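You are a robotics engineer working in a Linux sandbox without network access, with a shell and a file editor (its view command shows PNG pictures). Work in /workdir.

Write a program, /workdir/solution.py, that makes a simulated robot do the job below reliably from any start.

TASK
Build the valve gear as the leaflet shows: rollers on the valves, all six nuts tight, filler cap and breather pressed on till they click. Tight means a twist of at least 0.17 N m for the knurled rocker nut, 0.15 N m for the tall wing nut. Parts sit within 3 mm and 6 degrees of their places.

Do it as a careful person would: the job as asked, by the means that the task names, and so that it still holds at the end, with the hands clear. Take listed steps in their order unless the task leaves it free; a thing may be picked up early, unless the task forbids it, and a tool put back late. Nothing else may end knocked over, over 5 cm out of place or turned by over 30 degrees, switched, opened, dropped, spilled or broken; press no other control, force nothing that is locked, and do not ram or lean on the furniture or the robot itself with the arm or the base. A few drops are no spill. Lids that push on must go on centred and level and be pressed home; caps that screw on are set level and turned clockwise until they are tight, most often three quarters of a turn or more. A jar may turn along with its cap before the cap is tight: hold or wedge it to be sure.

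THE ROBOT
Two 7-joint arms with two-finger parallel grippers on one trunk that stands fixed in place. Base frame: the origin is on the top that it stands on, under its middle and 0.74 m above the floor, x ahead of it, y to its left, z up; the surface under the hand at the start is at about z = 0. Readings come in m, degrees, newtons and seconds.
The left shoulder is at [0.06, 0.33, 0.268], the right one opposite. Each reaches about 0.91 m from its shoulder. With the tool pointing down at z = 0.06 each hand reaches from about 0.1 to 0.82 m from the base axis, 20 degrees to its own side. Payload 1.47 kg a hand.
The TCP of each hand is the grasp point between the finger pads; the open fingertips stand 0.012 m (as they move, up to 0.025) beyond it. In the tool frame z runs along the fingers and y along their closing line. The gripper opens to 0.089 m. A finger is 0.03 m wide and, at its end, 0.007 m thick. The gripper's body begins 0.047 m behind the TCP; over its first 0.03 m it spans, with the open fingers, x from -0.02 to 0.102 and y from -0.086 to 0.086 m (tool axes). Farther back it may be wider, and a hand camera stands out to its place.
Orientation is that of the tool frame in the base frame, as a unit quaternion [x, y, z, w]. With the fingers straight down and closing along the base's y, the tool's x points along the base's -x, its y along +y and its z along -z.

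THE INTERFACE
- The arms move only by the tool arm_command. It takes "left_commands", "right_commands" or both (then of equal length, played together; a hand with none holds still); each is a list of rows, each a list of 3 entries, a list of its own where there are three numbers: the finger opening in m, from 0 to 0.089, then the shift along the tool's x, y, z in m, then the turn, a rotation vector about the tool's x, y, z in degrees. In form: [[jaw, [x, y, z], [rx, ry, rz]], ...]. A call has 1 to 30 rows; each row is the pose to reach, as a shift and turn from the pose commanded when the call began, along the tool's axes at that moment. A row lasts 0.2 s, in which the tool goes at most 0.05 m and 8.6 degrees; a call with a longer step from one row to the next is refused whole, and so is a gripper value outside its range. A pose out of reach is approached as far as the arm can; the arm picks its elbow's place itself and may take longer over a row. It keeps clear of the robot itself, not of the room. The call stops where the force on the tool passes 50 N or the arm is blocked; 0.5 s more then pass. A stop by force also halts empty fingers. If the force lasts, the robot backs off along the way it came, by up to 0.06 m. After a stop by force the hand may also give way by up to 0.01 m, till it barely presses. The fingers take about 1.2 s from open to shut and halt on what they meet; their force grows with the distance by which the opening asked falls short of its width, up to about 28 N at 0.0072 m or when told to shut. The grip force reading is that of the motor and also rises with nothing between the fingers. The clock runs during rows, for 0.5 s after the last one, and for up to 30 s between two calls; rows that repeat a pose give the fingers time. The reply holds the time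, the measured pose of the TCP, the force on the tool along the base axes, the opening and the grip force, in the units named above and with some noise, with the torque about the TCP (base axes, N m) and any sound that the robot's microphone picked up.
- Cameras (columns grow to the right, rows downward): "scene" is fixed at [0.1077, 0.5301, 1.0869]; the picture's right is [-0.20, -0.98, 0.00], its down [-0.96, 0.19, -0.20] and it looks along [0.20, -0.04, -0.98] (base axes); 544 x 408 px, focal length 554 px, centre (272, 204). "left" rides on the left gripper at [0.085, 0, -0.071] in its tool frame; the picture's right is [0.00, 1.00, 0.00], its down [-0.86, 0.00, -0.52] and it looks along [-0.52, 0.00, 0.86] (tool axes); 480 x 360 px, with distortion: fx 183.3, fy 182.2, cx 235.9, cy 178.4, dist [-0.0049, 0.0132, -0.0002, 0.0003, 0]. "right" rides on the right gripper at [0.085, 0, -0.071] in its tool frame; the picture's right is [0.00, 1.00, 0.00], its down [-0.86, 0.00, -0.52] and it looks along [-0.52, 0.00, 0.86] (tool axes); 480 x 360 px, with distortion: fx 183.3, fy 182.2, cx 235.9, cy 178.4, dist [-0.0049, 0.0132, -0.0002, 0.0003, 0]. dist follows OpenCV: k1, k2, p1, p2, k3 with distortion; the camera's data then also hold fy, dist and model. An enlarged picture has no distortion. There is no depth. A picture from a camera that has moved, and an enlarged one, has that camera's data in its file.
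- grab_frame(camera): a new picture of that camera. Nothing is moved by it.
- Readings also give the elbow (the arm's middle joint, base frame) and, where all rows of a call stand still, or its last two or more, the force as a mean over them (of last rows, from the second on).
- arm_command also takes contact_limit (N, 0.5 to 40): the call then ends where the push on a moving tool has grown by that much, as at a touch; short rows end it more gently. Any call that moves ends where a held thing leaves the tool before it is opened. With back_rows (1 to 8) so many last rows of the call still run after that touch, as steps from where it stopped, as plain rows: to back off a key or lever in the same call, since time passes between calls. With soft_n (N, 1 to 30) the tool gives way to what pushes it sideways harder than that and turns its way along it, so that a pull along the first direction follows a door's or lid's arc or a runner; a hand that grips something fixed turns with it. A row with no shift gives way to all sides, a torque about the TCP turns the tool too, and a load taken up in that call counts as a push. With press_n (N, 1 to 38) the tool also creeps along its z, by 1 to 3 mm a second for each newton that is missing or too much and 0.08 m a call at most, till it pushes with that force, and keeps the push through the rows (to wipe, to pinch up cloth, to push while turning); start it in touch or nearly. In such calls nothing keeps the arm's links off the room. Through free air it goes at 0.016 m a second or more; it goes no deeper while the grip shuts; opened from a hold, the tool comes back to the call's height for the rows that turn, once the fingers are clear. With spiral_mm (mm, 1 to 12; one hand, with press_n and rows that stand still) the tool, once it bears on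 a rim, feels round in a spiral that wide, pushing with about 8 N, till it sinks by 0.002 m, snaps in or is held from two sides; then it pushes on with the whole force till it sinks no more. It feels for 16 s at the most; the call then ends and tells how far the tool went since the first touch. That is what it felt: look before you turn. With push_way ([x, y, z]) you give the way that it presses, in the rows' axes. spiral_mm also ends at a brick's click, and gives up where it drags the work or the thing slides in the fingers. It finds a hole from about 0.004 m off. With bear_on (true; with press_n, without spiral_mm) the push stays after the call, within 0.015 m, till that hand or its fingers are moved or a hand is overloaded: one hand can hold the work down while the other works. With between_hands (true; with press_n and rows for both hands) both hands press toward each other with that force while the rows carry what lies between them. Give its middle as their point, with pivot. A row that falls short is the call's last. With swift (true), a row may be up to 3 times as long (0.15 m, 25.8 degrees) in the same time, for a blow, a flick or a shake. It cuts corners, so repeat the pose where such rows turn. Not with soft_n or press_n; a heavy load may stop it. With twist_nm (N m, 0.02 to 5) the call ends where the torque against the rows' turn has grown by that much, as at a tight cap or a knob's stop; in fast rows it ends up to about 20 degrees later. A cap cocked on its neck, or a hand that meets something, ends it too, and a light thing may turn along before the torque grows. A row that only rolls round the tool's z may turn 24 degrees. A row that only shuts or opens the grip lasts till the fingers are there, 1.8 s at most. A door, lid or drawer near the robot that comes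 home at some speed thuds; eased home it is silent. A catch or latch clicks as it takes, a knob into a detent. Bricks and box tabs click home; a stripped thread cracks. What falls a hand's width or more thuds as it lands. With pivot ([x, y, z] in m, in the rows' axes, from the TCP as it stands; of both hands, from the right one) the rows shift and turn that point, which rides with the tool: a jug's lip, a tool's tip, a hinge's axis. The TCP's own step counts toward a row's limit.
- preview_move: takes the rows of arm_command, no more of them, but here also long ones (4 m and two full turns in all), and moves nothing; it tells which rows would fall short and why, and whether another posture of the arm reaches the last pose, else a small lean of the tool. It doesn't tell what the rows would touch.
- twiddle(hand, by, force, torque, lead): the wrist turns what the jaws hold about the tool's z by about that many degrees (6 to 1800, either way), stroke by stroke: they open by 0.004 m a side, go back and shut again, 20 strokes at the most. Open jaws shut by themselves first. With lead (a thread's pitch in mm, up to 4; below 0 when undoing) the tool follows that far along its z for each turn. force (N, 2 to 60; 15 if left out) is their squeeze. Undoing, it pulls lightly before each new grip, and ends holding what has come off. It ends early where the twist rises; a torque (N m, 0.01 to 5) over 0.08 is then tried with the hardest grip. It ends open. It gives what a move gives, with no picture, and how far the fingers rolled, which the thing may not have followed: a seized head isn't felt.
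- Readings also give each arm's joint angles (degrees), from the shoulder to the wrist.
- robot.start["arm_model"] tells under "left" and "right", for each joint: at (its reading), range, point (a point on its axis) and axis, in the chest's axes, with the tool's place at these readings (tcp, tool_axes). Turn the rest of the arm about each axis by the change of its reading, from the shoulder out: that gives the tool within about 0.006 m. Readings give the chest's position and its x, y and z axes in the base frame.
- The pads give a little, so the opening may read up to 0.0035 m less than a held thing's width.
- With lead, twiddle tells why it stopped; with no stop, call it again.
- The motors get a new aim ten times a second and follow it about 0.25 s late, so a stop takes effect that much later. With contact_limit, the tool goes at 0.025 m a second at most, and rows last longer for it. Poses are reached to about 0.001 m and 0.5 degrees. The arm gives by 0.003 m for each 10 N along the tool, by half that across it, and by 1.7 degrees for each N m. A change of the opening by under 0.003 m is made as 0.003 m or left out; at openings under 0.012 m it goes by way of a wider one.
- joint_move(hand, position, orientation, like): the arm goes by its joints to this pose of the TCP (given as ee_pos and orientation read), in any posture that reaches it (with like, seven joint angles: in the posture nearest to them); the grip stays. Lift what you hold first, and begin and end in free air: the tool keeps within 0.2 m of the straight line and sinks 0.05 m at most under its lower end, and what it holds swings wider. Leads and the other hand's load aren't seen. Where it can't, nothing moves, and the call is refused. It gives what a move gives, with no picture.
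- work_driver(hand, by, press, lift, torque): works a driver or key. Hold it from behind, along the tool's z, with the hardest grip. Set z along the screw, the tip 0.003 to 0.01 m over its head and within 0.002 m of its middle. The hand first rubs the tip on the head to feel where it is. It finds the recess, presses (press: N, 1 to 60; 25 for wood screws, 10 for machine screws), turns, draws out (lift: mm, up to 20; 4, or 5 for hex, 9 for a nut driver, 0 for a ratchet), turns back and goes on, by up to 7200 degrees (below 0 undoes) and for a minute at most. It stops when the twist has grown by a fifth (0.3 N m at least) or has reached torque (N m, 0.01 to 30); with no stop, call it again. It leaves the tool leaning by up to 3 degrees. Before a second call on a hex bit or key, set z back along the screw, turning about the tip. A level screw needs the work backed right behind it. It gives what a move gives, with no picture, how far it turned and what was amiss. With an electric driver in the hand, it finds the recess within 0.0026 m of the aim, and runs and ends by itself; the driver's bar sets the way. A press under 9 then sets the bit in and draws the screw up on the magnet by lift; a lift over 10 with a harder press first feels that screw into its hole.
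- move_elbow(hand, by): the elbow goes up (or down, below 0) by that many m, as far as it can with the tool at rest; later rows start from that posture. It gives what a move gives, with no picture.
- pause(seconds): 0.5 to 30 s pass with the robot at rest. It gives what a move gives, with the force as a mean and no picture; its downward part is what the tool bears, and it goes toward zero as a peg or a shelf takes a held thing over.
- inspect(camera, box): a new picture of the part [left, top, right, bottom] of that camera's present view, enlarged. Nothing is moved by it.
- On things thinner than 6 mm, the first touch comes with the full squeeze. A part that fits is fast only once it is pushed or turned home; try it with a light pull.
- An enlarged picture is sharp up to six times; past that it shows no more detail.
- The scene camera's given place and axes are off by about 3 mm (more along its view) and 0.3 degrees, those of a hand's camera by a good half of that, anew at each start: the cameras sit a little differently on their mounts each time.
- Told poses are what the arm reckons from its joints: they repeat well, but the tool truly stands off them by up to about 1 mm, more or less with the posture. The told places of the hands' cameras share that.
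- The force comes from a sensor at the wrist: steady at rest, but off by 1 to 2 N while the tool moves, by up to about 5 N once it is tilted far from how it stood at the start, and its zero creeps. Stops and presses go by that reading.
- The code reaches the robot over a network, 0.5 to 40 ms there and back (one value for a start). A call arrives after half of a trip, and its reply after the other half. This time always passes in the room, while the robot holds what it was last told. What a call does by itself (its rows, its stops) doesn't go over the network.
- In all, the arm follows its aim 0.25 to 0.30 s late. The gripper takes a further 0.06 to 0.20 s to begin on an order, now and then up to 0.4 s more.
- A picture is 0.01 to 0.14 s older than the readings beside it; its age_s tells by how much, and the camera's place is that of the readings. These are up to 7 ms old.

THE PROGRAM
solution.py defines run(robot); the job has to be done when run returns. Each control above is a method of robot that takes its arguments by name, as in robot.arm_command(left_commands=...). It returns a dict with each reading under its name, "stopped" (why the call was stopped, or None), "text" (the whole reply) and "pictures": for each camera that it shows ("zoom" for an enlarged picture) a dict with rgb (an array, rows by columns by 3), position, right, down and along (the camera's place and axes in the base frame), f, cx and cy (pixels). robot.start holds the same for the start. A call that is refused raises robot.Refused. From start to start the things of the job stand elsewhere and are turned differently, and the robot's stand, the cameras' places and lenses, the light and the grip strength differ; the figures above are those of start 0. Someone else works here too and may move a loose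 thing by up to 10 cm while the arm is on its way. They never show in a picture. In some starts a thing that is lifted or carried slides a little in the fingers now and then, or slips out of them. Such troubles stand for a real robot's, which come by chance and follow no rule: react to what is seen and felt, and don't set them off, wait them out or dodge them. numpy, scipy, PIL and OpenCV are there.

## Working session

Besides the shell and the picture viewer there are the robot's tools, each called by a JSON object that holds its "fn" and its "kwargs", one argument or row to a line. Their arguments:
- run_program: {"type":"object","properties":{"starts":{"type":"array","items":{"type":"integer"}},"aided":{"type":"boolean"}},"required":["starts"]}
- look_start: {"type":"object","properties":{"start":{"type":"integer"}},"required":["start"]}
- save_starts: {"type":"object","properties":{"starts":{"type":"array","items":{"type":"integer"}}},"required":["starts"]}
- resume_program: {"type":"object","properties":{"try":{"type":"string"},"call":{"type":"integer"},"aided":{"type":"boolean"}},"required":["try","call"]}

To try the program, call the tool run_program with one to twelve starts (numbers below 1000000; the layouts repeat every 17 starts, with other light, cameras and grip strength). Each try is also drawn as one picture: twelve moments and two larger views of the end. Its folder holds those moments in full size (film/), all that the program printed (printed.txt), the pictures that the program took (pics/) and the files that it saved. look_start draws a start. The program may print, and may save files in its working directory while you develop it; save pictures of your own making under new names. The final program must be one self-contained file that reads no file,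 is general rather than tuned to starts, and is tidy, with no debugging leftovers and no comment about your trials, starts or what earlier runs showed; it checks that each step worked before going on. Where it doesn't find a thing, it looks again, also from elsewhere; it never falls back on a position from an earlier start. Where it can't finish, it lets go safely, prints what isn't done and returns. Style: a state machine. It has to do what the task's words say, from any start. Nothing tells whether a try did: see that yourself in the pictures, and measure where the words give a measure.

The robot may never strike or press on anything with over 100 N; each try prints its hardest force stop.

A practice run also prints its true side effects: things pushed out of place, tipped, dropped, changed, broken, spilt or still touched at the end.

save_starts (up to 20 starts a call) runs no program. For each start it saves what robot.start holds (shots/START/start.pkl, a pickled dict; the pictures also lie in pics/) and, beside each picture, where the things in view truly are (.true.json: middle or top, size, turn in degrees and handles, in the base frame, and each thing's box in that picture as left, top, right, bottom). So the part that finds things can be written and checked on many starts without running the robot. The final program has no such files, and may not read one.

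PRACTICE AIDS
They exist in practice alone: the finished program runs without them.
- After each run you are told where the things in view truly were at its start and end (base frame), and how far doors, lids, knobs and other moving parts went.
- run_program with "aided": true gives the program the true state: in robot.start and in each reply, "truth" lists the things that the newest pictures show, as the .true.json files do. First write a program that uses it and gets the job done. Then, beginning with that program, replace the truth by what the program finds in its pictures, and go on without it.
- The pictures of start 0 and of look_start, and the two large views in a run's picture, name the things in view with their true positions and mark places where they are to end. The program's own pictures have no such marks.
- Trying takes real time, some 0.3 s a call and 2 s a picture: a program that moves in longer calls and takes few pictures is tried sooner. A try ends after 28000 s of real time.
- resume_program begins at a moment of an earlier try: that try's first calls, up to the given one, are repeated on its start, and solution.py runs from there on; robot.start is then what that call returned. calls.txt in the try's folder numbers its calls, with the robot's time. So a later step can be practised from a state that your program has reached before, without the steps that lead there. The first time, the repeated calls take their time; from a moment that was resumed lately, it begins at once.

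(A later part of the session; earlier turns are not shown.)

```bash
cd /workdir; sed -n 288,362p dev/src/70_job.py; cat dev/src/50_arm.py
```

```text
        return State.SEARCH

    def pick(self):
        arm, bench, part, grasp = self.arm, self.bench, self.part, self.stance
        bench.failed_tools.append(grasp.T)
        stays, (above, *then) = is_on_stud(part, self.goal), pick_path(part, self.goal, grasp.T)
        arm.travel(above, then, grasp.opening, grasp.bend)
        picture, others = arm.picture(corners(part.shape, part.T), 0.015), bench.solids(part)
        start = slide([picture], part.shape, part.T, box_of_shifts((2, 2, 0), 1), 0.8, others)
        fit = Fit.of([picture], part.shape, start, stiffness((1.5, 1.5, 0.3, 0.1, 0.1, 1.5)), others, prior=part.T)
        say('  pre-grasp', picture.name, fit, ((fit.T[:3, 3] - part.T[:3, 3]) / MM).round(1))  #DBG
        part.measured = False
        if fit.edges < part.kind.plain - 0.1:
            bench.failed_tools.pop()
            raise Trouble(f"the {part.kind.name} is no longer where it was")
        tool, part.T = fit.T @ inverse(part.T) @ grasp.T, fit.T
        arm.go(shift(z=0.012) @ lifted(tool, 0.015))
        if not arm.feel(lifted(tool, 0.015), 5, 0.004):
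            arm.feel(tool, 5, 0.003)
        if arm.off(tool) > 0.003:
            raise Trouble(f"the fingers were stopped {arm.off(tool):.3f} m short of the {part.kind.name}")
        arm.jaw(0.0)
        say('  gripped', arm.width, arm.force, ((arm.T[:3, 3] - tool[:3, 3]) / MM).round(1))  #DBG
        if not grasp.width - 0.005 < arm.width < grasp.width + (0.003 if self.to_seat else 0.007):
            part.setbacks += arm.width < 0.002
            raise Trouble(f"the fingers did not close on the {part.kind.name}")
        hold = inverse(arm.T) @ tool @ inverse(grasp.G)
        hold[1, 3] = inverse(grasp.G)[1, 3]
        arm.load, arm.hold, arm.held_width = part, hold, grasp.width
        self.origin, self.retries = part.T, 0
        if stays:
            return State.FASTEN
        if arm.feel(shift(z=0.03) @ arm.aim, 12, 0.004):
            raise Trouble(f"the {part.kind.name} did not come up")
        bench.failed_tools.pop()
        arm.go(shift(z=0.025) @ arm.aim)
        self.measure_hold()
        return State.FIT if self.to_seat else State.LAY_DOWN

    def measure_hold(self, margin=0.015):
        """Finds how the part sits in the fingers, which it may have slid in; gives the picture."""
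        arm, part = self.arm, self.arm.load
        shape, others = part.shape, self.bench.solids(part)
        if arm.width < arm.held_width - 0.0055:
            raise Trouble(f"the {part.kind.name} has slipped")
        picture = arm.picture(corners(shape, part.T), margin)
        fit = Fit.of([picture], shape, part.T, stiffness((0.6, 0.2, 0.3, 0.2, 0.2, 0.5), arm.T), others)
        poses = [about_centre(shape, part.T, arm.T[:3, 1] * a) for a in (0, -6, 6, -14, 14, -25, 25, -40, 40)]
        poses = best_shifts([picture], shape, poses, box_of_shifts((12, 0, 12), 1.5, arm.T), 1.2, others, 2)
        pads = arm.T @ shift(z=fingertip(arm.width) - 0.003)
        slid = best_of([Fit.of([picture], shape, T, stiffness((4, 0.4, 4, 1, 8, 2), arm.T), others) for T in poses]
                       + [Fit.of([picture], shape, pads @ turn(X, a) @ inverse(pads) @ part.T,
                                 stiffness((3, 1, 3, 3, 6, 3), arm.T), others,
                                 tolerances=(4, 4, 3, 3, 2, 2, 1.5, 1, 0.7, 0.5)) for a in part.kind.rolls])
        say('  true', true_of(picture, part))  #DBG
        say('  hold', picture.name, *(f'{f} {((inverse(arm.T) @ f.T - arm.hold)[:3, 3] / MM).round(1)} {spin_of(inverse(arm.T) @ f.T @ inverse(arm.hold)).round(1)}' for f in (fit, slid)))  #DBG
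        if slid.merit > fit.merit + (0 if fit.edges < min(part.kind.plain, slid.edges - 0.18) else 70):
            self.to_seat &= part.stands or span(spin_of(slid.T @ inverse(fit.T))) < 12
            fit = slid
        if fit.edges < part.kind.plain - 0.2:
            raise Trouble(f"the {part.kind.name} does not show in the fingers")
        arm.hold, part.T = inverse(arm.T) @ fit.T, fit.T
        return picture

    def let_go(self, opening, rise=0.05):
        """Opens the fingers and draws them up gently, giving way to what they then bear on."""
        arm, top = self.arm, self.arm.aim[2, 3] + rise
        arm.load = None
        arm.jaw(opening)
        for limit in (8, 12, 18, 25):
            arm.go(pose(arm.T[:3, 3] + np.clip(arm.force, -3, 3) * (1, 1, 0) * 0.1 * MM, arm.aim[:3, :3]))
            if not arm.feel(raised(arm.aim, top), limit, 0.005):
                return
            say('  caught', show(arm.T), arm.force)  #DBG
        raise Trouble("the fingers are caught")


# ---------------------------------------------------------------- the arm's postures

class Trouble(Exception):
    """A step did not work; the state machine decides what to do about it."""


TOOL_SPHERES = np.array([(0, 0, 5, 25), (0, 30, -25, 25), (0, -30, -25, 25), (5, 30, -70, 35), (5, -30, -70, 35),
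                         (-35, 0, -105, 30), (85, 0, -75, 25), (0, 0, -130, 45), (0, 0, -190, 42),
                         (0, 0, -250, 45)]) * MM
FOOT_GUARD = np.array([(x, side * y, z, distance) for side in (-1, 1) for x, y, z, distance in (
    (0, 30, -40, 101), (0, 60, -80, 90), (85, 0, -80, 86), (-40, 0, -80, 85), (0, 60, 0, 69), (40, 60, 0, 51),
    (-40, 60, 0, 48))]) * MM  # points of the tool frame, and how far the arm keeps them from its own foot's axis
DETOURS = np.vstack([[(0, shoulder, 0, elbow, 0, 0, 0) for shoulder, elbow in ((0, 0), (-15, -20), (10, -25), (-25, -45))],
                     np.random.default_rng(0).normal(0, (20, 20, 30, 25, 20, 20, 0), (60, 7))])  # joint angles added midway
HARD = 4.0  # the strain from which a posture is not used
ASIDES = [(swing, -back, 0, back / 2, 0, 0, 0) for swing in (0, -45, 45, -90) for back in (0, 35)]  # where else to flip


def effort(posture, others, bend=0):
    """What it takes to go from a posture to each of the others. Flipping the wrist over takes more, flipping it
    back is welcome, and ending with it bent against the sign of bend takes most."""
    flip = (others[:, 5] * posture[5] < 0) * (1.0 if posture[5] > 0 else -0.4)
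    return np.linalg.norm(others - posture, axis=1) / 500 + flip + 2.5 * (others[:, 5] * bend < 0)


class Chain:
    """One arm's joints. Postures are rows of seven angles."""

    def __init__(self, start, side):
        model = start["arm_model"][side]
        chest = pose(start["chest position"], np.array(start["chest axes"]).T)
        self.at, (self.low, self.high) = np.array(model["at"]), np.array(model["range"]).T
        self.points, self.axes = carry(chest, model["point"]), unit(np.array(model["axis"]) @ chest[:3, :3].T)
        self.tool = chest @ pose(model["tcp"], Rotation.from_matrix(np.array(model["tool_axes"]).T).as_matrix())
        self.foot = self.points[0] * (1, 1, 0)
        self.wall = shift(10.0)  # the wall behind the bench, across its own x; far off till the station is found

    def frames(self, q):
        """The tool's poses, and a point on each joint's axis and that axis."""
        T, points, axes = np.tile(np.eye(4), (len(q), 1, 1)), [], []
        for point, axis, turned in zip(self.points, self.axes, np.radians(q - self.at).T):
            points.append(T[:, :3, :3] @ point + T[:, :3, 3])
            axes.append(T[:, :3, :3] @ axis)
            K = np.cross(np.eye(3), axis)
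            step = np.tile(np.eye(4), (len(q), 1, 1))
            step[:, :3, :3] += np.multiply.outer(np.sin(turned), K) + np.multiply.outer(1 - np.cos(turned), K @ K)
            step[:, :3, 3] = point - step[:, :3, :3] @ point
            T = T @ step
        return T @ self.tool, np.stack(points, 1), np.stack(axes, 1)

    def solve(self, targets, seeds, rounds=30):
        """Postures that reach the targets, found from the seeds by least steps, and which of them do."""
        q = np.clip(seeds, self.low + 1, self.high - 1)
        targets, error = np.broadcast_to(targets, (len(q), 4, 4)), np.ones((len(q), 6))
        for _ in range(rounds):
            i = np.nonzero(np.abs(error).max(1) > 1e-4)[0]
            if not len(i):
                break
            T, points, axes = self.frames(q[i])
            turned = Rotation.from_matrix(targets[i, :3, :3] @ T[:, :3, :3].transpose(0, 2, 1)).as_rotvec()
            error[i] = np.hstack([targets[i, :3, 3] - T[:, :3, 3], 0.25 * turned])
            J = np.concatenate([np.cross(axes, T[:, None, :3, 3] - points), 0.25 * axes], 2)
            for _ in range(2):
                square = J.transpose(0, 2, 1) @ J + 2e-5 * np.eye(6)
                step = np.degrees(J @ np.linalg.solve(square, error[i, :, None]))[..., 0]
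                at_end = ((q[i] >= self.high - 1) & (step > 0)) | ((q[i] <= self.low + 1) & (step < 0))
                J = J * ~at_end[..., None]
            step *= np.minimum(1, 25 / (np.abs(step).max(1, keepdims=True) + 1e-9))
            q[i] = np.clip(q[i] + step, self.low + 1, self.high - 1)
        return q, np.abs(error).max(1) < 5e-4

    def seeds(self, target):
        """Postures to start from: the elbow swung to either side, the wrist plain or flipped."""
        dx, dy, _ = carry(target, (0, 0, -0.25)) - self.foot
        way, heading = self.axes[0, 2], np.degrees(np.arctan2(dy, dx))
        q = np.array([(way * heading + swing, -25, -swing, 130, roll, bend, 0) for swing in (0, -35, 35, -70, 70)
                      for roll, bend in ((0, 70), (-160, -65), (160, -65))], float)
        T, _, axes = self.frames(q)
        own_x, own_z = T[:, :3, 0], axes[:, 6]
        q[:, 6] = np.degrees(np.arctan2(np.cross(own_x, target[:3, 0])[:, None] @ own_z[..., None],
                                        (own_x @ target[:3, 0])[:, None, None]))[:, 0, 0]
        return q

    def off_foot(self, tools):
        """For each tool pose, how much farther the hand is from the arm's own foot than it has to be."""
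        points = carry_all(tools, FOOT_GUARD[:, :3]) - self.foot
        points[..., 2] = np.maximum(0, points[..., 2] - 0.25)
        return (np.linalg.norm(points, axis=2) - FOOT_GUARD[:, 3]).min(1)

    def room(self, q):
        """The least gap between the hand or forearm and the arm's own foot and upper arm, the mast, the other
        arm's foot, the bench and the wall."""
        T, points, _ = self.frames(q)
        shoulder, elbow, wrist = points[:, 1], points[:, 3], points[:, 5]
        forearm = np.stack([wrist + share * (elbow - wrist) for share in (0, 0.3, 0.65)], 1)
        balls = np.concatenate([carry_all(T, TOOL_SPHERES[:, :3]), forearm], 1)
        radii = np.append(TOOL_SPHERES[:, 3], (0.055, 0.05, 0.05))
        gaps = [(balls[..., 2] - radii)[:, -5:].min(1), self.off_foot(T),
                (-carry(inverse(self.wall), balls)[..., 0] - radii).min(1)]
        foot, mast, mirror = np.tile(self.foot, (len(q), 1)), np.zeros((len(q), 3)), (1, -1, 1)
        for a, b, radius, upto in ((foot, shoulder, 0.052, -1), (shoulder, shoulder, 0.08, -1), (shoulder, elbow, 0.06, -2),
                                   (mast, mast + Z, 0.06, None), (foot * mirror, shoulder * mirror, 0.11, None)):
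            line, v = (b - a)[:, None], balls - a[:, None]
            t = np.clip((v * line).sum(2) / ((line ** 2).sum(2) + 1e-9), 0, 1)
            gaps.append((np.linalg.norm(v - t[..., None] * line, axis=2) - radii - radius)[:, :upto].min(1))
        return np.min(gaps, 0)

    def strain(self, q):
        """How awkward each posture is: 0 is easy, above 3 is barely usable."""
        slack, room = np.minimum(q - self.low, self.high - q), self.room(q)
        ahead, aside, _ = ((self.frames(q)[1][:, 5] - self.foot) * (1, np.sign(self.foot[1]), 1)).T
        behind_mast = (ramp(np.degrees(np.arctan2(aside, ahead)), -85, -110)
                       + 4 * ramp(ahead, -0.04, -0.1) * ramp(aside, -0.2, -0.28))
        return (np.maximum(0, 1 - slack / 18) ** 2 @ (3, 1.5, 1.5, 1.5, 1.5, 1.5, 4.5)
                + np.maximum(0, 1 - room / 0.035) ** 2 * 2 + ramp(room, 0.015, 0.0)
                + np.maximum(0, 1 - np.abs(q[:, 5]) / 20) + np.maximum(0, 1 - q[:, 3] / 45) ** 2 * 3
                + (q[:, 2] / 120) ** 2 + 0.5 * (q[:, 5] < 0) + 1.2 * behind_mast)

    def postures(self, paths, near, bend=0):
        """For each path (a few tool poses), the posture at its first pose from which all are easiest, and its strain."""
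        paths = np.array(paths)
        seeds = np.array([np.vstack([self.seeds(path[0]), near]) for path in paths])
        count, q, first, strain = seeds.shape[1], seeds.reshape(-1, 7), None, 0
        for targets in paths.transpose(1, 0, 2, 3):
            q, reached = self.solve(np.repeat(targets, count, 0), q)
            first = q if first is None else first
            strain = np.maximum(strain, np.where(reached, self.strain(q), np.inf))
        costs = strain + effort(near, first, bend) + 10 * (strain >= HARD)
        best = costs.reshape(-1, count).argmin(1) + count * np.arange(len(paths))
        return first[best], strain[best]

    def ways(self, first, last):
        """Yields ways from posture to posture that keep off the robot: straight, or by a detour that stays high.
        A way is a list of legs; to flip over, the wrist first rolls and then bends, where there is room for that."""
        least = min(0.01, *self.room(np.array([first, last]))) - 0.005
        wave, routes = np.sin(np.linspace(0, np.pi, 25))[:, None], [[first, last]]

        def is_free(way):
            heights = self.frames(way)[0][:, 2, 3]
            return (0.15 < heights.min() and heights.max() < 0.65 and ((way > self.low) & (way < self.high)).all()
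                    and self.room(way).min() > least)

        if first[5] * last[5] < 0:
            bent = min(first, last, key=lambda q: q[5]) + ASIDES
            flips = [(np.where(np.arange(7) == 5, 30, q), q)[::1 if first[5] > 0 else -1] for q in bent]
            routes = [[first, *flip, last] for flip in flips if is_free(np.linspace(*flip, 25))]
        for detour, route in itertools.product(DETOURS, routes):
            legs = [np.linspace(a, b, 25) + wave * detour * (len(route) == 2 or min(a[5], b[5]) > 0)
                    for a, b in zip(route, route[1:]) if span(a, b) > 0]
            if legs and is_free(np.vstack(legs)):
                yield legs
```

```bash
cd /workdir; g() { sed -n "$2,$3p" runs/033_start$1/log.txt | grep -v "^known\|  swing\|  true\|CHOOSE\|IDENTIFY\|  head <\|RECOVER" | cut -c1-260; }; g 109 160 200; echo ......; g 109 255 300; echo .....; g 109 370 402
```

```text
400 cpu65 FASTEN 15 pushrod guide
406 cpu65 CHECK 15 pushrod guide
  check [278] <(314.1,431.9,49.3) yaw 0.1 tilt 0.5 m71 e0.79 t0.63> [-0.1 -0.7 -0.8] 
406 cpu65 MEASURE 14 rocker
  examined gasket [280, 283] <(448.9,577.5,11.8) yaw 0.1 tilt 0.9 m3081 e0.74 t0.99> from (451.0,580.3,6.8) yaw -179.9 tilt 1.2
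412 cpu68 PLAN 14 rocker
  plan seat (460.2,424.5,29.4) yaw 49.0 tilt 0.0v G (0.0,-0.0,29.0) yaw -0.0 tilt 0.0v w 0.020399999999999998 open 0.032 0.0 1.0
412 cpu69 PICK 14 rocker
  pre-grasp 286 <(460.9,424.8,0.6) yaw 48.8 tilt 0.0 m243 e0.74 t0.93> [0.7 0.3 0.1]
  gripped 0.0209 [-0.4  0.1  0. ] [0.1 0.5 0.1]
  hold 293 <(460.7,424.6,55.9) yaw 48.7 tilt 0.0 m153 e0.67 t0.63> [-0.  -0.2  0.2] [-0.  -0.   0.1] <(460.2,424.0,55.2) yaw 48.7 tilt 0.6 m154 e0.67 t0.63> [-0.8 -0.2  0.9] [-0.  -0.5  0.1]
427 cpu69 FIT 14 rocker
TROUBLE FIT the arm fell short by 0.147 m: stopped in row 3 (left hand): the held thing left the tool; the commanded pose is now the measured one
  holding 0.0  (406.8,395.0,114.4) yaw 33.2 tilt 0.1v
432 cpu69 SEARCH 14 
   recognised [300] 61 rocker <(453.5,421.6,-1.0) yaw 44.8 tilt 1.0 m257 e0.76 t0.77> ocker:257 d nut:-13 ather:-4 r cap:-20
434 cpu72 MEASURE 14 rocker
  examined rocker [302, 304] <(274.5,596.7,6.9) yaw 0.9 tilt 4.6 m398 e0.64 t0.85> from (274.5,596.6,7.6) yaw 1.4 tilt 3.7
  third view 306 <(274.3,596.5,5.7) yaw 1.1 tilt 4.3 m617 e0.64 t0.82>
449 cpu76 PLAN 14 rocker
  plan seat (272.4,595.5,34.6) yaw 1.1 tilt 4.3v G (-0.0,0.0,29.0) yaw 0.0 tilt 0.0v w 0.020399999999999998 open 0.032 0.1 1.1
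449 cpu76 PICK 14 rocker
  pre-grasp 309 <(274.6,596.5,6.1) yaw 1.5 tilt 4.3 m226 e0.72 t0.89> [0.3 0.1 0.4]
  gripped 0.0212 [-0.5  0.  -0.5] [-0.1  0.3  0.4]
  hold 317 <(274.8,596.7,61.2) yaw 1.7 tilt 4.3 m163 e0.66 t0.69> [ 0.1 -0.3 -0. ] [-0.1  0.  -0.2] <(275.3,596.6,61.7) yaw 1.7 tilt 4.5 m164 e0.67 t0.68> [ 0.6 -0.1 -0.5] [-0.7  0.5 -0.2]
464 cpu77 FIT 14 rocker
  hold 321 <(289.2,331.9,105.3) yaw 0.2 tilt 0.2 m153 e0.66 t0.65> [-0.1  0.1  0. ] [-0.  -0.1 -0.2] <(288.5,331.7,104.8) yaw 0.2 tilt 1.1 m157 e0.66 t0.65> [-0.8  0.3  0.6] [-0.8 -0.6 -0.2]
  lowered to -0.1 [-0.6  0.2 -0.1] [-0.02, -0.04, 0.0] stopped in row 18 (left hand): the force
476 cpu77 FASTEN 14 rocker
482 cpu77 CHECK 14 rocker
......
605 cpu93 FASTEN 11 rocker
610 cpu93 CHECK 11 rocker
  check [408] <(289.2,452.4,77.9) yaw 0.1 tilt 0.6 m222 e0.73 t0.87> [ 0.  -0.2  0.1] 
610 cpu93 MEASURE 10 knurled nut
  examined knurled nut [410, 414] <(176.7,524.5,0.2) yaw 9.2 tilt 0.1 m158 e0.78 t0.63> from (175.4,524.2,-0.3) yaw -3.4 tilt 4.3
622 cpu95 PLAN 10 knurled nut
  plan seat (176.7,524.5,31.2) yaw -125.8 tilt 0.1v G (0.0,0.0,31.0) yaw -135.0 tilt 0.0v w 0.022 open 0.034 0.0 2.1
622 cpu96 PICK 10 knurled nut
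  pre-grasp 417 <(176.5,523.4,0.2) yaw 9.0 tilt 0.1 m89 e0.72 t0.82> [-0.2 -1.1 -0. ]
  gripped 0.0223 [-0.5 -0.1 -0.4] [ 0.4 -0.1 -0.3]
TROUBLE PICK the knurled nut did not come up
  holding 0.0  (176.6,523.5,61.2) yaw -126.2 tilt 0.2v
  examined knurled nut [427, 429] <(191.9,513.8,7.4) yaw -112.0 tilt 87.8 m-103 e0.06 t0.00> from (176.5,523.4,0.2) yaw 9.0 tilt 0.1
   recognised [427, 429] 50 knurled nut <(208.5,509.1,-3.5) yaw 37.3 tilt 5.0 m151 e0.69 t0.72> d nut:151
  third view 431 <(209.4,509.0,-3.9) yaw 22.8 tilt 3.5 m255 e0.72 t0.79>
646 cpu98 MEASURE 10 knurled nut
646 cpu98 PLAN 10 knurled nut
  plan seat (209.8,510.9,31.3) yaw -10.2 tilt 3.5v G (0.0,0.0,31.0) yaw -90.0 tilt 0.0v w 0.022 open 0.034 0.1 1.1
646 cpu99 PICK 10 knurled nut
  pre-grasp 434 <(211.8,508.9,0.5) yaw 79.6 tilt 3.5 m74 e0.57 t0.85> [ 2.4 -0.1  0.1]
  gripped 0.0229 [ 0.1  0.3 -0.7] [ 0.1 -0.1  0.2]
  hold 441 <(212.7,508.9,55.1) yaw 79.5 tilt 3.4 m60 e0.48 t0.84> [0.9 0.1 0.2] [ 0.1 -0.  -0. ] <(210.0,509.8,50.1) yaw 79.8 tilt 2.3 m104 e0.75 t0.94> [-1.9 -0.6  5.1] [ 4.4  2.1 -0.3]
659 cpu99 FIT 10 knurled nut
659 cpu99 LAY_DOWN 10 knurled nut
  laid (169.0,561.7,-1.4) yaw 89.7 tilt 0.2 [-0.1  0.2 -1.2]
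670 cpu100 MEASURE 10 knurled nut
  examined knurled nut [450, 452] <(152.8,643.0,-0.2) yaw 26.6 tilt 0.3 m170 e0.77 t0.72> from (154.1,643.1,1.4) yaw -179.7 tilt 3.9
674 cpu101 PLAN 10 knurled nut
  plan seat (153.0,642.9,31.0) yaw 26.6 tilt 0.3v G (0.0,0.0,31.0) yaw 0.0 tilt 0.0v w 0.022 open 0.034 0.0 0.4
674 cpu102 PICK 10 knurled nut
  pre-grasp 455 <(154.1,642.0,0.0) yaw 26.6 tilt 0.3 m-74 e0.03 t0.00> [ 1.3 -1.  -0. ]
TROUBLE PICK the knurled nut is no longer where it was
680 cpu102 MEASURE 10 knurled nut
  examined knurled nut [458, 460] <(170.7,560.9,14.8) yaw 8.5 tilt 0.5v m246 e0.81 t0.80> from (168.9,561.7,0.0) yaw 89.7 tilt 0.0
.....
  twiddle (289.6,372.9,125.6) yaw 178.5 tilt 0.5v -2.4 540.0 None  0.0344
  twiddle (289.1,372.8,123.7) yaw -44.9 tilt 1.2v -4.3 1.0 the twist at the wrist rose to the torque asked for  0.0544
1168 cpu116 CHECK 9 knurled nut
  check [582] <(290.0,372.4,94.2) yaw -29.6 tilt 2.4 m108 e0.78 t0.93> [ 0.6 -0.2  0.2] 
1168 cpu116 MEASURE 8 knurled nut
  examined knurled nut [584, 586] <(160.9,365.2,-0.1) yaw 10.0 tilt 0.6 m180 e0.76 t0.77> from (163.4,363.1,3.2) yaw -3.1 tilt 0.6
1174 cpu118 PLAN 8 knurled nut
  preview (165.4,371.5,30.0) yaw -124.8 tilt 33.3v left hand would fall short: row 1 (row 1: the arm would meet the robot's body; short by 0.019 m and 17.0 degrees; no clear posture reaches the last pose from here; it does with the tool turned by [-14.0, -1.0,
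  plan move (164.9,376.2,30.0) yaw 70.1 tilt 33.2v G (6.0,10.3,29.8) yaw 60.0 tilt 33.8v w 0.022 open 0.034 2.7 8.6
1174 cpu118 PICK 8 knurled nut
  pre-grasp 593 <(160.7,366.3,-0.0) yaw 10.0 tilt 0.6 m92 e0.65 t0.97> [-0.1  1.1 -0.1]
TROUBLE PICK the arm fell short by 0.035 m: None
1189 cpu119 MEASURE 8 knurled nut
  examined knurled nut [597, 600] <(151.8,637.6,17.5) yaw 21.6 tilt 78.9 m-110 e0.02 t0.00> from (152.8,643.0,0.0) yaw 26.6 tilt 0.3
   recognised [597, 600] 50 knurled nut <(136.8,609.6,2.9) yaw -129.3 tilt 79.8v m-96 e0.02 t0.00> d nut:-96
1196 cpu122 MEASURE 8 knurled nut
  examined knurled nut [602, 606] <(160.6,365.5,0.1) yaw 0.8 tilt 0.4 m193 e0.77 t0.82> from (160.7,366.3,-0.0) yaw 10.0 tilt 0.6
1210 cpu124 PLAN 8 knurled nut
  plan move (166.6,375.8,30.0) yaw -119.0 tilt 33.6v G (6.0,10.3,29.9) yaw -120.0 tilt 33.7v w 0.022 open 0.034 2.0 7.2
1210 cpu124 PICK 8 knurled nut
  pre-grasp 611 <(160.5,365.6,-0.1) yaw 0.8 tilt 0.4 m42 e0.88 t0.23> [-0.2  0.  -0.1]
TROUBLE PICK the fingers were stopped 0.036 m short of the knurled nut
1222 cpu125 MEASURE 8 knurled nut
```

```bash
cd /workdir; g() { sed -n "$2,$3p" runs/033_start$1/log.txt | grep -v "^known\|  swing\|  true\|CHOOSE\|IDENTIFY\|  head <\|RECOVER" | cut -c1-260; }; g 110 335 368; echo ......; g 111 258 285; echo .....; g 113 398 430; echo ....; g 115 368 395
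```

```text
  gripped 0.0223 [0.5 0.6 0.3] [ 0.4 -0.3  0.2]
  hold 570 <(128.7,505.2,55.1) yaw 24.5 tilt 0.3 m102 e0.72 t0.96> [-0.5 -0.2  0.2] [0.  0.1 0. ] <(128.7,505.1,54.5) yaw 24.6 tilt 1.6 m109 e0.76 t0.98> [-0.6 -0.3  0.7] [ 0.3  2.  -0. ]
1260 cpu100 FIT 7 knurled nut
  hold 576 <(289.7,352.5,112.2) yaw 30.6 tilt 0.3 m94 e0.66 t0.95> [-0.1  0.1  0.1] [0.  0.1 0. ] <(289.7,352.5,111.7) yaw 30.6 tilt 1.9 m101 e0.71 t0.97> [-0.1  0.1  0.6] [0.2 2.1 0.1]
  lowered to 7.3 [0.6 0.5 0.2] [-0.16, 0.03, 0.02] stopped in row 9 (left hand): the force 
1274 cpu101 FASTEN 7 knurled nut
  twiddle (289.7,352.9,131.7) yaw -29.2 tilt 0.5v 6.2 540.0 None  0.0343
  twiddle (290.7,352.2,129.4) yaw -29.7 tilt 0.6v 3.9 540.0 None  0.0343
  twiddle (290.3,352.4,127.7) yaw -29.9 tilt 0.9v 2.2 540.0 None  0.0343
  twiddle (289.9,352.6,125.7) yaw -30.0 tilt 0.9v 0.2 540.0 None  0.0343
  twiddle (288.1,352.4,133.2) yaw 149.9 tilt 0.8v 7.7 0.0 the grip shut on nothing  0.0
TROUBLE FASTEN the knurled nut does not get tight
1464 cpu101 MEASURE 7 knurled nut
  examined knurled nut [600, 602] <(289.5,353.0,94.6) yaw -4.4 tilt 2.9 m218 e0.80 t0.93> from (289.6,352.8,94.3) yaw 30.7 tilt 0.3
  third view 606 <(289.1,352.7,94.7) yaw -108.0 tilt 1.9 m315 e0.78 t0.93>
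1481 cpu104 PLAN 7 knurled nut
  plan seat (289.6,352.6,125.6) yaw 177.0 tilt 0.0v G (0.0,0.0,31.0) yaw -75.0 tilt 0.0v w 0.022 open 0.034 0.0 0.5
1481 cpu105 PICK 7 knurled nut
  pre-grasp 609 <(287.9,352.4,94.6) yaw -107.9 tilt 0.0 m101 e0.75 t0.91> [-1.7 -0.2 -0. ]
  gripped 0.0223 [-0.4 -1.1 -0.1] [ 0.5  0.2 -0.2]
1490 cpu105 FASTEN 7 knurled nut
  twiddle (288.5,352.8,125.1) yaw 164.9 tilt 0.1v 0.2 1.0 the twist at the wrist rose to the torque asked for  0.0343
1507 cpu105 CHECK 7 knurled nut
  check [618] <(288.8,352.5,93.6) yaw -107.0 tilt 2.3 m98 e0.70 t0.94> [-0.8 -0.1 -0.5] 
1507 cpu106 MEASURE 6 gasket
......
  hold 411 <(40.4,590.2,56.0) yaw -4.2 tilt 0.1 m93 e0.67 t0.93> [-0.9  0.2  0.2] [ 0.1  0.1 -0. ] <(38.5,590.8,53.5) yaw -4.5 tilt 0.9 m108 e0.76 t0.97> [-2.9  0.2  2.7] [0.5 0.9 0.3]
774 cpu94 FIT 9 knurled nut
  hold 415 <(239.4,522.5,112.4) yaw 75.0 tilt 0.3 m89 e0.64 t0.92> [-0.5 -0.1  0.2] [-0.  0. -0.] <(238.2,520.8,109.9) yaw 75.3 tilt 1.2 m101 e0.72 t0.95> [-2.6 -0.2  2.7] [ 0.   1.  -0.3]
  lowered to 7.6 [ 0.6  0.4 -0.1] [-0.05, 0.04, 0.0] stopped in row 8 (left hand): the force 
786 cpu95 FASTEN 9 knurled nut
  twiddle (239.8,522.9,131.0) yaw -119.8 tilt 0.9v 5.9 540.0 None  0.0348
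  twiddle (240.7,524.3,129.8) yaw -120.7 tilt 0.9v 4.7 540.0 None  0.0348
  twiddle (240.1,523.1,126.6) yaw -120.4 tilt 1.0v 1.5 540.0 None  0.0348
  twiddle (240.2,522.7,125.5) yaw -120.4 tilt 1.1v 0.4 540.0 None  0.0343
  twiddle (241.7,514.0,133.6) yaw 25.3 tilt 1.3v 8.5 20.0 the grip shut on nothing  0.0
TROUBLE FASTEN the knurled nut does not get tight
980 cpu95 MEASURE 9 knurled nut
  examined knurled nut [435, 437] <(240.0,522.2,94.2) yaw -14.6 tilt 2.7 m219 e0.79 t0.97> from (240.0,522.6,94.5) yaw 75.0 tilt 0.1
  third view 439 <(239.7,522.5,94.3) yaw 72.3 tilt 2.7 m327 e0.80 t0.95>
989 cpu97 PLAN 9 knurled nut
  plan seat (240.3,522.5,125.2) yaw 48.8 tilt 0.0v G (0.0,0.0,31.0) yaw 15.0 tilt 0.0v w 0.022 open 0.034 0.0 0.6
989 cpu98 PICK 9 knurled nut
  pre-grasp 442 <(240.0,522.4,94.2) yaw 33.9 tilt 0.0 m98 e0.68 t0.98> [-0.4 -0.1 -0. ]
  gripped 0.0228 [-1.9  2.4 -0.2] [-0.3  0.1  0.4]
1001 cpu98 FASTEN 9 knurled nut
  twiddle (239.5,522.5,125.2) yaw 26.1 tilt 0.2v -0.4 21.0 the twist at the wrist rose to the torque asked for  0.0343
1018 cpu98 CHECK 9 knurled nut
  check [451] <(240.4,523.0,94.5) yaw 34.9 tilt 2.2 m108 e0.76 t0.97> [0.1 0.5 0.3] 
.....
  hold 704 <(82.1,460.4,54.8) yaw -0.3 tilt 0.4 m86 e0.76 t0.73> [ 0.  -0.6  0.3] [-0.1  0.1  0. ] <(81.8,460.2,54.1) yaw -0.4 tilt 1.6 m94 e0.80 t0.76> [-0.4 -0.6  1. ] [-0.3  1.3  0.1]
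1523 cpu140 FIT 7 knurled nut
  hold 711 <(239.7,402.8,112.0) yaw 14.9 tilt 0.3 m76 e0.54 t0.92> [-0.1  0.1  0.2] [ 0.   0.1 -0. ] <(239.5,402.6,110.9) yaw 14.9 tilt 2.8 m88 e0.62 t0.96> [-0.4  0.1  1.2] [ 0.3  2.6 -0.1]
  lowered to 6.9 [-0.5 -0.6  0.1] [0.02, -0.04, 0.0] stopped in row 9 (left hand): the force 
1537 cpu141 FASTEN 7 knurled nut
  twiddle (240.9,401.7,130.0) yaw 32.8 tilt 0.8v 4.4 440.0 None  0.0348
  twiddle (240.6,402.7,130.1) yaw 58.4 tilt 1.2v 4.5 460.0 None  0.0348
  twiddle (240.9,402.5,128.0) yaw 58.3 tilt 1.5v 2.4 361.0 None  0.0348
  twiddle (240.6,402.2,127.5) yaw 32.1 tilt 1.4v 1.9 123.0 the arm has no room for the strokes  0.0224
TROUBLE FASTEN the knurled nut does not get tight
1779 cpu142 MEASURE 7 knurled nut
  examined knurled nut [734, 736] <(240.3,403.0,96.8) yaw 6.3 tilt 3.1 m211 e0.76 t0.93> from (239.6,402.9,96.4) yaw 14.9 tilt 0.2
  third view 738 <(240.1,402.6,96.9) yaw 165.0 tilt 2.4 m306 e0.73 t0.95>
1800 cpu144 PLAN 7 knurled nut
  plan seat (239.6,402.6,127.9) yaw 0.0 tilt 0.0v G (0.0,0.0,31.0) yaw -165.0 tilt 0.0v w 0.022 open 0.034 0.0 2.7
1800 cpu146 PICK 7 knurled nut
  pre-grasp 742 <(240.4,403.0,96.9) yaw 165.0 tilt 0.0 m104 e0.72 t0.99> [ 0.8  0.3 -0. ]
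  gripped 0.0224 [-0.7 -1.8 -0.1] [-0.2 -0.3 -0.1]
1813 cpu147 FASTEN 7 knurled nut
  twiddle (240.3,402.3,125.9) yaw 179.7 tilt 0.1v 0.9 540.0 None  0.0344
  twiddle (240.0,402.7,129.1) yaw -126.9 tilt 0.6v 4.1 297.0 None  0.0808
  twiddle (239.6,402.4,125.1) yaw -44.4 tilt 0.7v 0.1 88.0 the twist at the wrist rose to the torque asked for  0.0348
1944 cpu147 CHECK 7 knurled nut
  check [756] <(240.3,402.8,93.5) yaw 164.6 tilt 2.6 m100 e0.70 t0.96> [ 0.6  0.2 -0.6] 
....
  hold 577 <(356.4,811.7,54.8) yaw -8.2 tilt 0.1 m92 e0.65 t0.95> [-0.9  0.1  0.4] [0.  0.1 0. ] <(355.1,812.2,53.0) yaw -8.5 tilt 1.1 m103 e0.71 t0.99> [-2.2  0.2  2.1] [0.1 1.4 0.3]
1178 cpu151 FIT 8 knurled nut
  hold 581 <(289.6,512.1,112.1) yaw 60.3 tilt 0.1 m86 e0.62 t0.93> [-0.4 -0.2  0.1] [-0.   0.1 -0. ] <(289.2,511.8,111.1) yaw 60.6 tilt 1.4 m95 e0.67 t0.95> [-0.9 -0.3  1. ] [ 0.1  1.4 -0.4]
  lowered to 6.2 [-0.8  0.4  1.3] [-0.03, -0.07, 0.0] stopped in row 10 (left hand): the force
1190 cpu151 FASTEN 8 knurled nut
  twiddle (289.8,512.6,130.3) yaw -135.0 tilt 0.7v 4.6 540.0 None  0.0344
  twiddle (290.1,512.9,128.4) yaw -134.7 tilt 1.2v 2.7 540.0 None  0.0344
  twiddle (290.2,512.4,126.4) yaw -134.6 tilt 1.6v 0.7 540.0 None  0.0344
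  twiddle (290.3,512.5,125.5) yaw -134.6 tilt 1.6v -0.2 540.0 None  0.0344
  twiddle (288.7,510.7,133.9) yaw 29.3 tilt 1.9v 8.2 10.0 the grip shut on nothing  0.0
TROUBLE FASTEN the knurled nut does not get tight
1382 cpu151 MEASURE 8 knurled nut
  examined knurled nut [601, 603] <(289.7,512.1,93.4) yaw -29.4 tilt 2.7 m216 e0.78 t0.97> from (290.2,513.2,94.2) yaw 60.3 tilt 0.1
  third view 605 <(289.4,512.3,93.7) yaw 84.5 tilt 2.8 m324 e0.79 t0.95>
1391 cpu154 PLAN 8 knurled nut
  plan seat (289.7,512.1,124.7) yaw 51.1 tilt 0.0v G (0.0,0.0,31.0) yaw 15.0 tilt 0.0v w 0.022 open 0.034 0.0 0.6
1391 cpu155 PICK 8 knurled nut
  pre-grasp 608 <(289.4,512.5,93.8) yaw 36.1 tilt 0.0 m98 e0.67 t0.98> [-0.3  0.4  0. ]
  gripped 0.0227 [ 1.  -1.1  0.5] [ 0.1 -0.4  0.1]
1403 cpu156 FASTEN 8 knurled nut
  twiddle (289.7,512.3,124.4) yaw 24.8 tilt 0.2v -0.8 21.0 the twist at the wrist rose to the torque asked for  0.0347
1420 cpu156 CHECK 8 knurled nut
  check [617] <(290.5,512.8,94.6) yaw 35.7 tilt 2.3 m107 e0.75 t0.98> [0.8 0.7 0.4] 
```

```bash
cd /workdir; cat dev/src/55_moves.py
```

```text
# ---------------------------------------------------------------- moving and looking

def between(start, end, fraction):
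    turned = spin(fraction * spin_of(end @ inverse(start)))
    return pose(start[:3, 3] + fraction * (end[:3, 3] - start[:3, 3]), turned @ start[:3, :3])


def line(start, end, step=0.04, degrees=7.5):
    """Tool poses from start to end, a row apart, with a gentle start and stop."""
    count = int(np.ceil(max(span(end[:3, 3], start[:3, 3]) / step, span(spin_of(end @ inverse(start))) / degrees, 1)))
    return [between(start, end, f) for f in (np.append(np.arange(count) + 0.5, count) / count if count > 1 else [1.0])]


def raised(T, height):
    return shift(z=max(0.0, height - T[2, 3])) @ T


def swung(a, b):
    """The least rotation that takes direction a to direction b."""
    axis = np.cross(a, b)
    return pose(axes=spin(unit(axis if span(axis) > 1e-9 else np.cross(a, (0.3, 0.5, 0.8))) * angle(a, b)))


def stops_on(poses, at):
    """Where to stop next on a way through poses, the best first: as far on as the way is fairly straight."""
    gone = np.cumsum([0] + [span(a[:3, 3], b[:3, 3]) for a, b in zip(poses, poses[1:])])
    return sorted(range(len(poses) - 1, at, -2), key=lambda i: abs(gone[i] - gone[at] - 0.3))


class Arm:
    """One arm with its gripper and camera."""

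    def __init__(self, robot, side, bench):
        self.robot, self.side, self.bench = robot, side, bench
        self.chain, self.mount = Chain(robot.start, side), pose()
        self.lens = robot.start["pictures"][side]
        self.load = self.hold = self.held_width = None  # the part in the fingers, its pose in the tool frame, its width
        self.sounds = ""
        self.read(robot.start)
        self.aim, self.opening = self.T, min(self.width, WIDEST)  # what was last commanded

    def read(self, reply):
        side = self.side
        self.T = pose(reply[side + "_ee_pos"], Rotation.from_quat(reply[side + "_orientation"]).as_matrix())
        self.q = np.array(reply[side + "_joint angles"])
        self.width, self.force = reply[side + "_width"], np.array(reply[side + "_wrist_force"])
        self.reply, self.torque = reply, np.array(reply[side + "_torque"])
        self.sounds += str(reply.get("heard") or "")
        if self.load:
            self.load.T = self.T @ self.hold

    def call(self, control, aim=None, **arguments):
        """Calls a control that moves the arm, and keeps track of the commanded pose, which rows start from."""
        try:
            self.read(getattr(self.robot, control)(**arguments))
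        except self.robot.Refused as refusal:
            raise Trouble(f"{control} was refused: {refusal}") from refusal
        followed = aim is not None and not self.reply["stopped"] and self.off(aim) < 0.003
        self.aim = between(aim, self.T, 0.25) if followed else self.T
        return self.reply

    def rows(self, rows, **options):
        """Plays rows of (opening, shift, turn) given in the tool's present axes."""
        opening, step, turned = rows[-1]
        commands = [[float(jaw), [float(v) for v in a], [float(v) for v in b]] for jaw, a, b in rows]
        self.call("arm_command", self.aim @ pose(step, spin(turned)), **{self.side + "_commands": commands}, **options)
        self.opening = opening
        trace(self, rows, options)  #DBG
        return self.reply

    def follow(self, poses, opening=None, **options):
        opening = self.opening if opening is None else opening
        while True:
            count = 1
            while count < min(30, len(poses)) and span(spin_of(inverse(self.aim) @ poses[count])) < 165:
                count += 1
            steps, poses = [inverse(self.aim) @ T for T in poses[:count]], poses[count:]
            reply = self.rows([(opening, step[:3, 3], spin_of(step)) for step in steps], **options)
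            if reply["stopped"] or not poses or self.off(poses[0]) > 0.06:
                return reply
            poses = line(self.aim, poses[0]) + poses[1:]

    def off(self, T):
        """How far the tool is from T, a degree counting as 2 mm."""
        return max(span(self.T[:3, 3], T[:3, 3]), 2 * MM * span(spin_of(inverse(self.T) @ T)))

    def arrive(self, T):
        if self.reply["stopped"] or self.off(T) > 0.02:
            raise Trouble(f"the arm fell short by {self.off(T):.3f} m: {self.reply['stopped']}")

    def go(self, T, opening=None, step=0.04):
        self.follow(line(self.aim, T, step) + [T], opening)
        self.arrive(T)

    def feel(self, T, limit, step=0.002):
        """Goes slowly towards T and tells whether a touch stopped it."""
        return bool(self.follow(line(self.aim, T, step, 2) + [T], contact_limit=limit)["stopped"])

    def reaches(self, T, opening):
        """Whether the robot itself finds a posture for T that keeps clear of its own body."""
        step = inverse(self.aim) @ T
        row = [opening, step[:3, 3].tolist(), spin_of(step).tolist()]
        text = self.robot.preview_move(**{self.side + "_commands": [row]})["text"]
        if "short by" in text: say('  preview', show(T), text[:400].replace('\n', ' | '))  #DBG
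        return "short by" not in text or ("another posture" in text and "no clear" not in text)

    def jaw(self, opening):
        return self.rows([(opening, (0, 0, 0), (0, 0, 0))] * 2)

    def push(self, force, turns=(0,) * 5, **options):
        """Presses straight down, standing still or turning about the vertical."""
        down = -self.T[2, :3]
        return self.rows([(self.opening, (0, 0, 0), a * down) for a in turns], press_n=force, push_way=down.tolist(),
                         **options)

    def body(self, opening=None):
        """The gripper and its load in the tool frame."""
        solids = gripper(round(max(self.width, opening or 0) / MM))
        return solids + self.load.shape.solids.at(self.hold) if self.load else solids

    def is_clear(self, poses, body, obstacles):
        """Whether the hand keeps off all things on this way; over its two ends it may pass closer."""
        ends = [(T[:2, 3], min(obstacles.gap(body.at(T)) - MM, 0.005)) for T in (poses[0], poses[-1])]
        return all(obstacles.gap(body.at(T)) >= min([0.015] + [gap + 0.15 * span(T[:2, 3], at) for at, gap in ends])
                   for T in poses[1:-1])

    def strain_along(self, poses):
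        """The worst strain on the way if the joints follow these poses by least steps, and the last posture."""
        way = [self.q]
        for T in poses:
            q, reached = self.chain.solve(T, way[-1][None], 6)
            if not reached[0]:
                return np.inf, self.q
            way.append(q[0])
        return self.chain.strain(np.array(way[1:])).max(), way[-1]

    @property
    def bend(self):
        """The sign of the wrist's bend if that is to be kept, else 0: flipping over would swing a load wide."""
        return np.sign(self.q[5]) if self.load else 0

    def unwind(self):
        """Rolls the wrist back from the end of its range, where screwing may have left it."""
        if abs(self.q[6]) > 168:
            self.feel(self.aim @ turn(Z, 18 * np.sign(self.q[6])), 8)

    def travel(self, T, then=(), opening=None, bend=0):
        """Goes through free air to T, in a posture from which the poses in then can be reached as well."""
        self.unwind()
        body, obstacles, bend = self.body(opening), self.bench.obstacles(self.load), bend or self.bend
        (posture,), (strain,) = self.chain.postures([[T, *then]], self.q, bend)
        if strain > HARD:
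            raise Trouble("no posture reaches there")
        allowed, start, awkward = max(strain, self.chain.strain(self.q[None])[0]) + 0.5, self.aim, []
        for height in (0, 0.1, 0.16, 0.22):
            corners = [start, raised(start, height), raised(T, height), T]
            legs = [(a, b) for a, b in zip(corners, corners[1:]) if not np.allclose(a, b)]
            way = [start] + [step for a, b in legs for step in line(a, b)]
            if len(way) < 26 and self.is_clear([start] + [s for a, b in legs for s in line(a, b, 0.015)], body, obstacles):
                worst, q = self.strain_along(way + [s for a, b in zip((T, *then), then) for s in line(a, b)])
                is_bent_right = q[5] * posture[5] > 0 or not bend and q[5] > 0
                if worst <= allowed and self.chain.strain(q[None])[0] <= strain + 0.5 and is_bent_right:
                    if self.follow(way[1:] + [T], opening)["stopped"] or self.off(T) < 0.02:
                        return self.arrive(T)
                    awkward = []
                    break
                if worst < HARD:
                    awkward.append(way)
        if not self.swing(T, then, opening, bend, body, obstacles):
            if not awkward:
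                raise Trouble("no clear way leads there")
            self.follow(awkward[0][1:] + [T], opening)
            self.arrive(T)

    def swing(self, T, then, opening, bend, body, obstacles):
        """Travels by the joints, well above the work, where straight moves would wind the arm up; false if it cannot."""
        ways = []
        for height, back in itertools.product((0.2, 0.27, 0.36), (0.0, 0.06, 0.11)):
            begin, end = (raised(P @ shift(z=-back * (P[2, 3] < height)), height) for P in (self.aim, T))
            rise, first = self.strain_along(line(self.aim, begin))
            (last,), (strain,) = self.chain.postures([[end, T, *then]], first, bend)
            cost = max(rise, strain) + self.chain.strain(last[None])[0] + 0.2 * len(ways) + 4 * (last[5] * bend < 0)
            if cost == np.inf:
                continue
            for legs in itertools.islice(self.chain.ways(first, last), 8):
                poses = list(self.chain.frames(np.vstack(legs))[0])
                if self.is_clear(line(self.aim, begin) + poses + line(end, T), body, obstacles):
                    ways.append((cost, begin, legs))
                    break
            if ways and ways[-1][0] < 2:
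                break
        if not ways:
            return False
        _, begin, legs = min(ways, key=lambda way: way[0])
        say('  swing', show(self.T), np.round(self.q), '->', show(T), np.round(legs[-1][-1]), len(legs))  #DBG
        if self.off(begin) > 0.01:
            self.follow(line(self.aim, begin))
        for joints in legs:
            self.follow_joints(joints)
        self.go(T, opening)
        return True

    def follow_joints(self, joints):
        """Goes through a row of postures, with stops that keep the tool to their way; by rows where that is refused."""
        poses, at = self.chain.frames(joints)[0], 0
        while at < len(joints) - 1:
            stop = next((i for i in stops_on(poses, at)[:5] if self.joint_move(poses[i], joints[i])), None)
            if stop is None:
                stop = min(at + 3, len(joints) - 1)
                self.go(poses[stop])
            at = stop

    def joint_move(self, T, posture):
        """Goes by the joints to T; false if the robot refuses."""
        try:
            self.call("joint_move", hand=self.side, position=T[:3, 3].tolist(), like=posture.tolist(),
                      orientation=Rotation.from_matrix(T[:3, :3]).as_quat().tolist())
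        except Trouble as trouble:
            open('trace.txt', 'a').write(f'refused {np.round(posture)} {show(T)} {trouble}\n')  #DBG
            return False
        trace(self, [], f'joint_move {np.round(posture)}')  #DBG
        self.arrive(T)
        return True

    def picture(self, points=None, margin=0.0):
        """A picture from where the camera is, enlarged to hold the points with a margin round them."""
        if points is None:
            reply = self.robot.grab_frame(camera=self.side)
        else:
            whole = Picture(self.lens, self.T, self.width, self.mount)
            whole.T = self.T @ CAMERA
            pixels = np.clip(whole.project(points), 0, whole.size)
            half = (pixels.max(0) - pixels.min(0)) / 2 + margin * whole.scale(np.mean(points, 0))
            half = np.array([4, 3]) * int(np.clip(np.ceil(max(half / (4, 3))), 10, whole.size[1] // 6))
            middle = np.clip(np.round((pixels.max(0) + pixels.min(0)) / 2), half, whole.size - half)
            box = [int(v) for v in (*(middle - half), *(middle + half))]
            reply = self.robot.inspect(camera=self.side, box=box)
        data = reply["pictures"][self.side if points is None else "zoom"]
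        picture = Picture(data, self.T, self.width, self.mount)
        note_picture(self, picture, reply)  #DBG
        return picture

    def look(self, points, distance, margin, unlike=(), yaw=None, opening=None, at=None):
        """Takes the camera to where it sees the points from above, but unlike from some earlier eyes; takes a picture."""
        middle, solids = points.mean(0), self.bench.solids(at)
        sights = [-Z] + [spin(Z * a) @ spin(Y * lean) @ -Z for lean in (18, 36) for a in range(0, 360, 45)]
        views = []
        for sight in sights:
            eye = middle - distance * sight
            cost = abs(angle(sight, -Z) - 18 * isinstance(at, Part)) / 50 + 4 * solids.hide(points, eye).mean() + sum(
                2.5 * max(0.0, 1 - angle(sight, middle - earlier) / 33) for earlier in unlike)
            for heading in (yaw_of(self.T) if yaw is None else yaw) + np.arange(0, 360, 45):
                R = swung(-Z, sight) @ tool_down(heading, 12)
                T = pose(eye - carry(R, CAMERA[:3, 3])) @ R
                turned = span(spin_of(T @ inverse(self.T))) if yaw is None else 2 * abs(wrap(heading - yaw))
                views.append((cost + turned / 200 + angle(T[:3, 2], -Z) / 100, T))
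        views = sorted(views, key=lambda view: view[0])[:70]
        postures, strains = self.chain.postures([[T] for _, T in views], self.q)
        body, obstacles, tries = self.body(opening), self.bench.obstacles(self.load), 0
        for i in np.argsort([cost for cost, _ in views] + 0.7 * strains + effort(self.q, postures)):
            if strains[i] < 2.5 and tries < 4 and obstacles.gap(body.at(views[i][1])) > 0.018:
                try:
                    self.travel(views[i][1], opening=opening)
                    return self.picture(points, margin)
                except Trouble as trouble:
                    say('view failed', trouble)  #DBG
                    tries += 1
        raise Trouble("the camera cannot be brought there")
```

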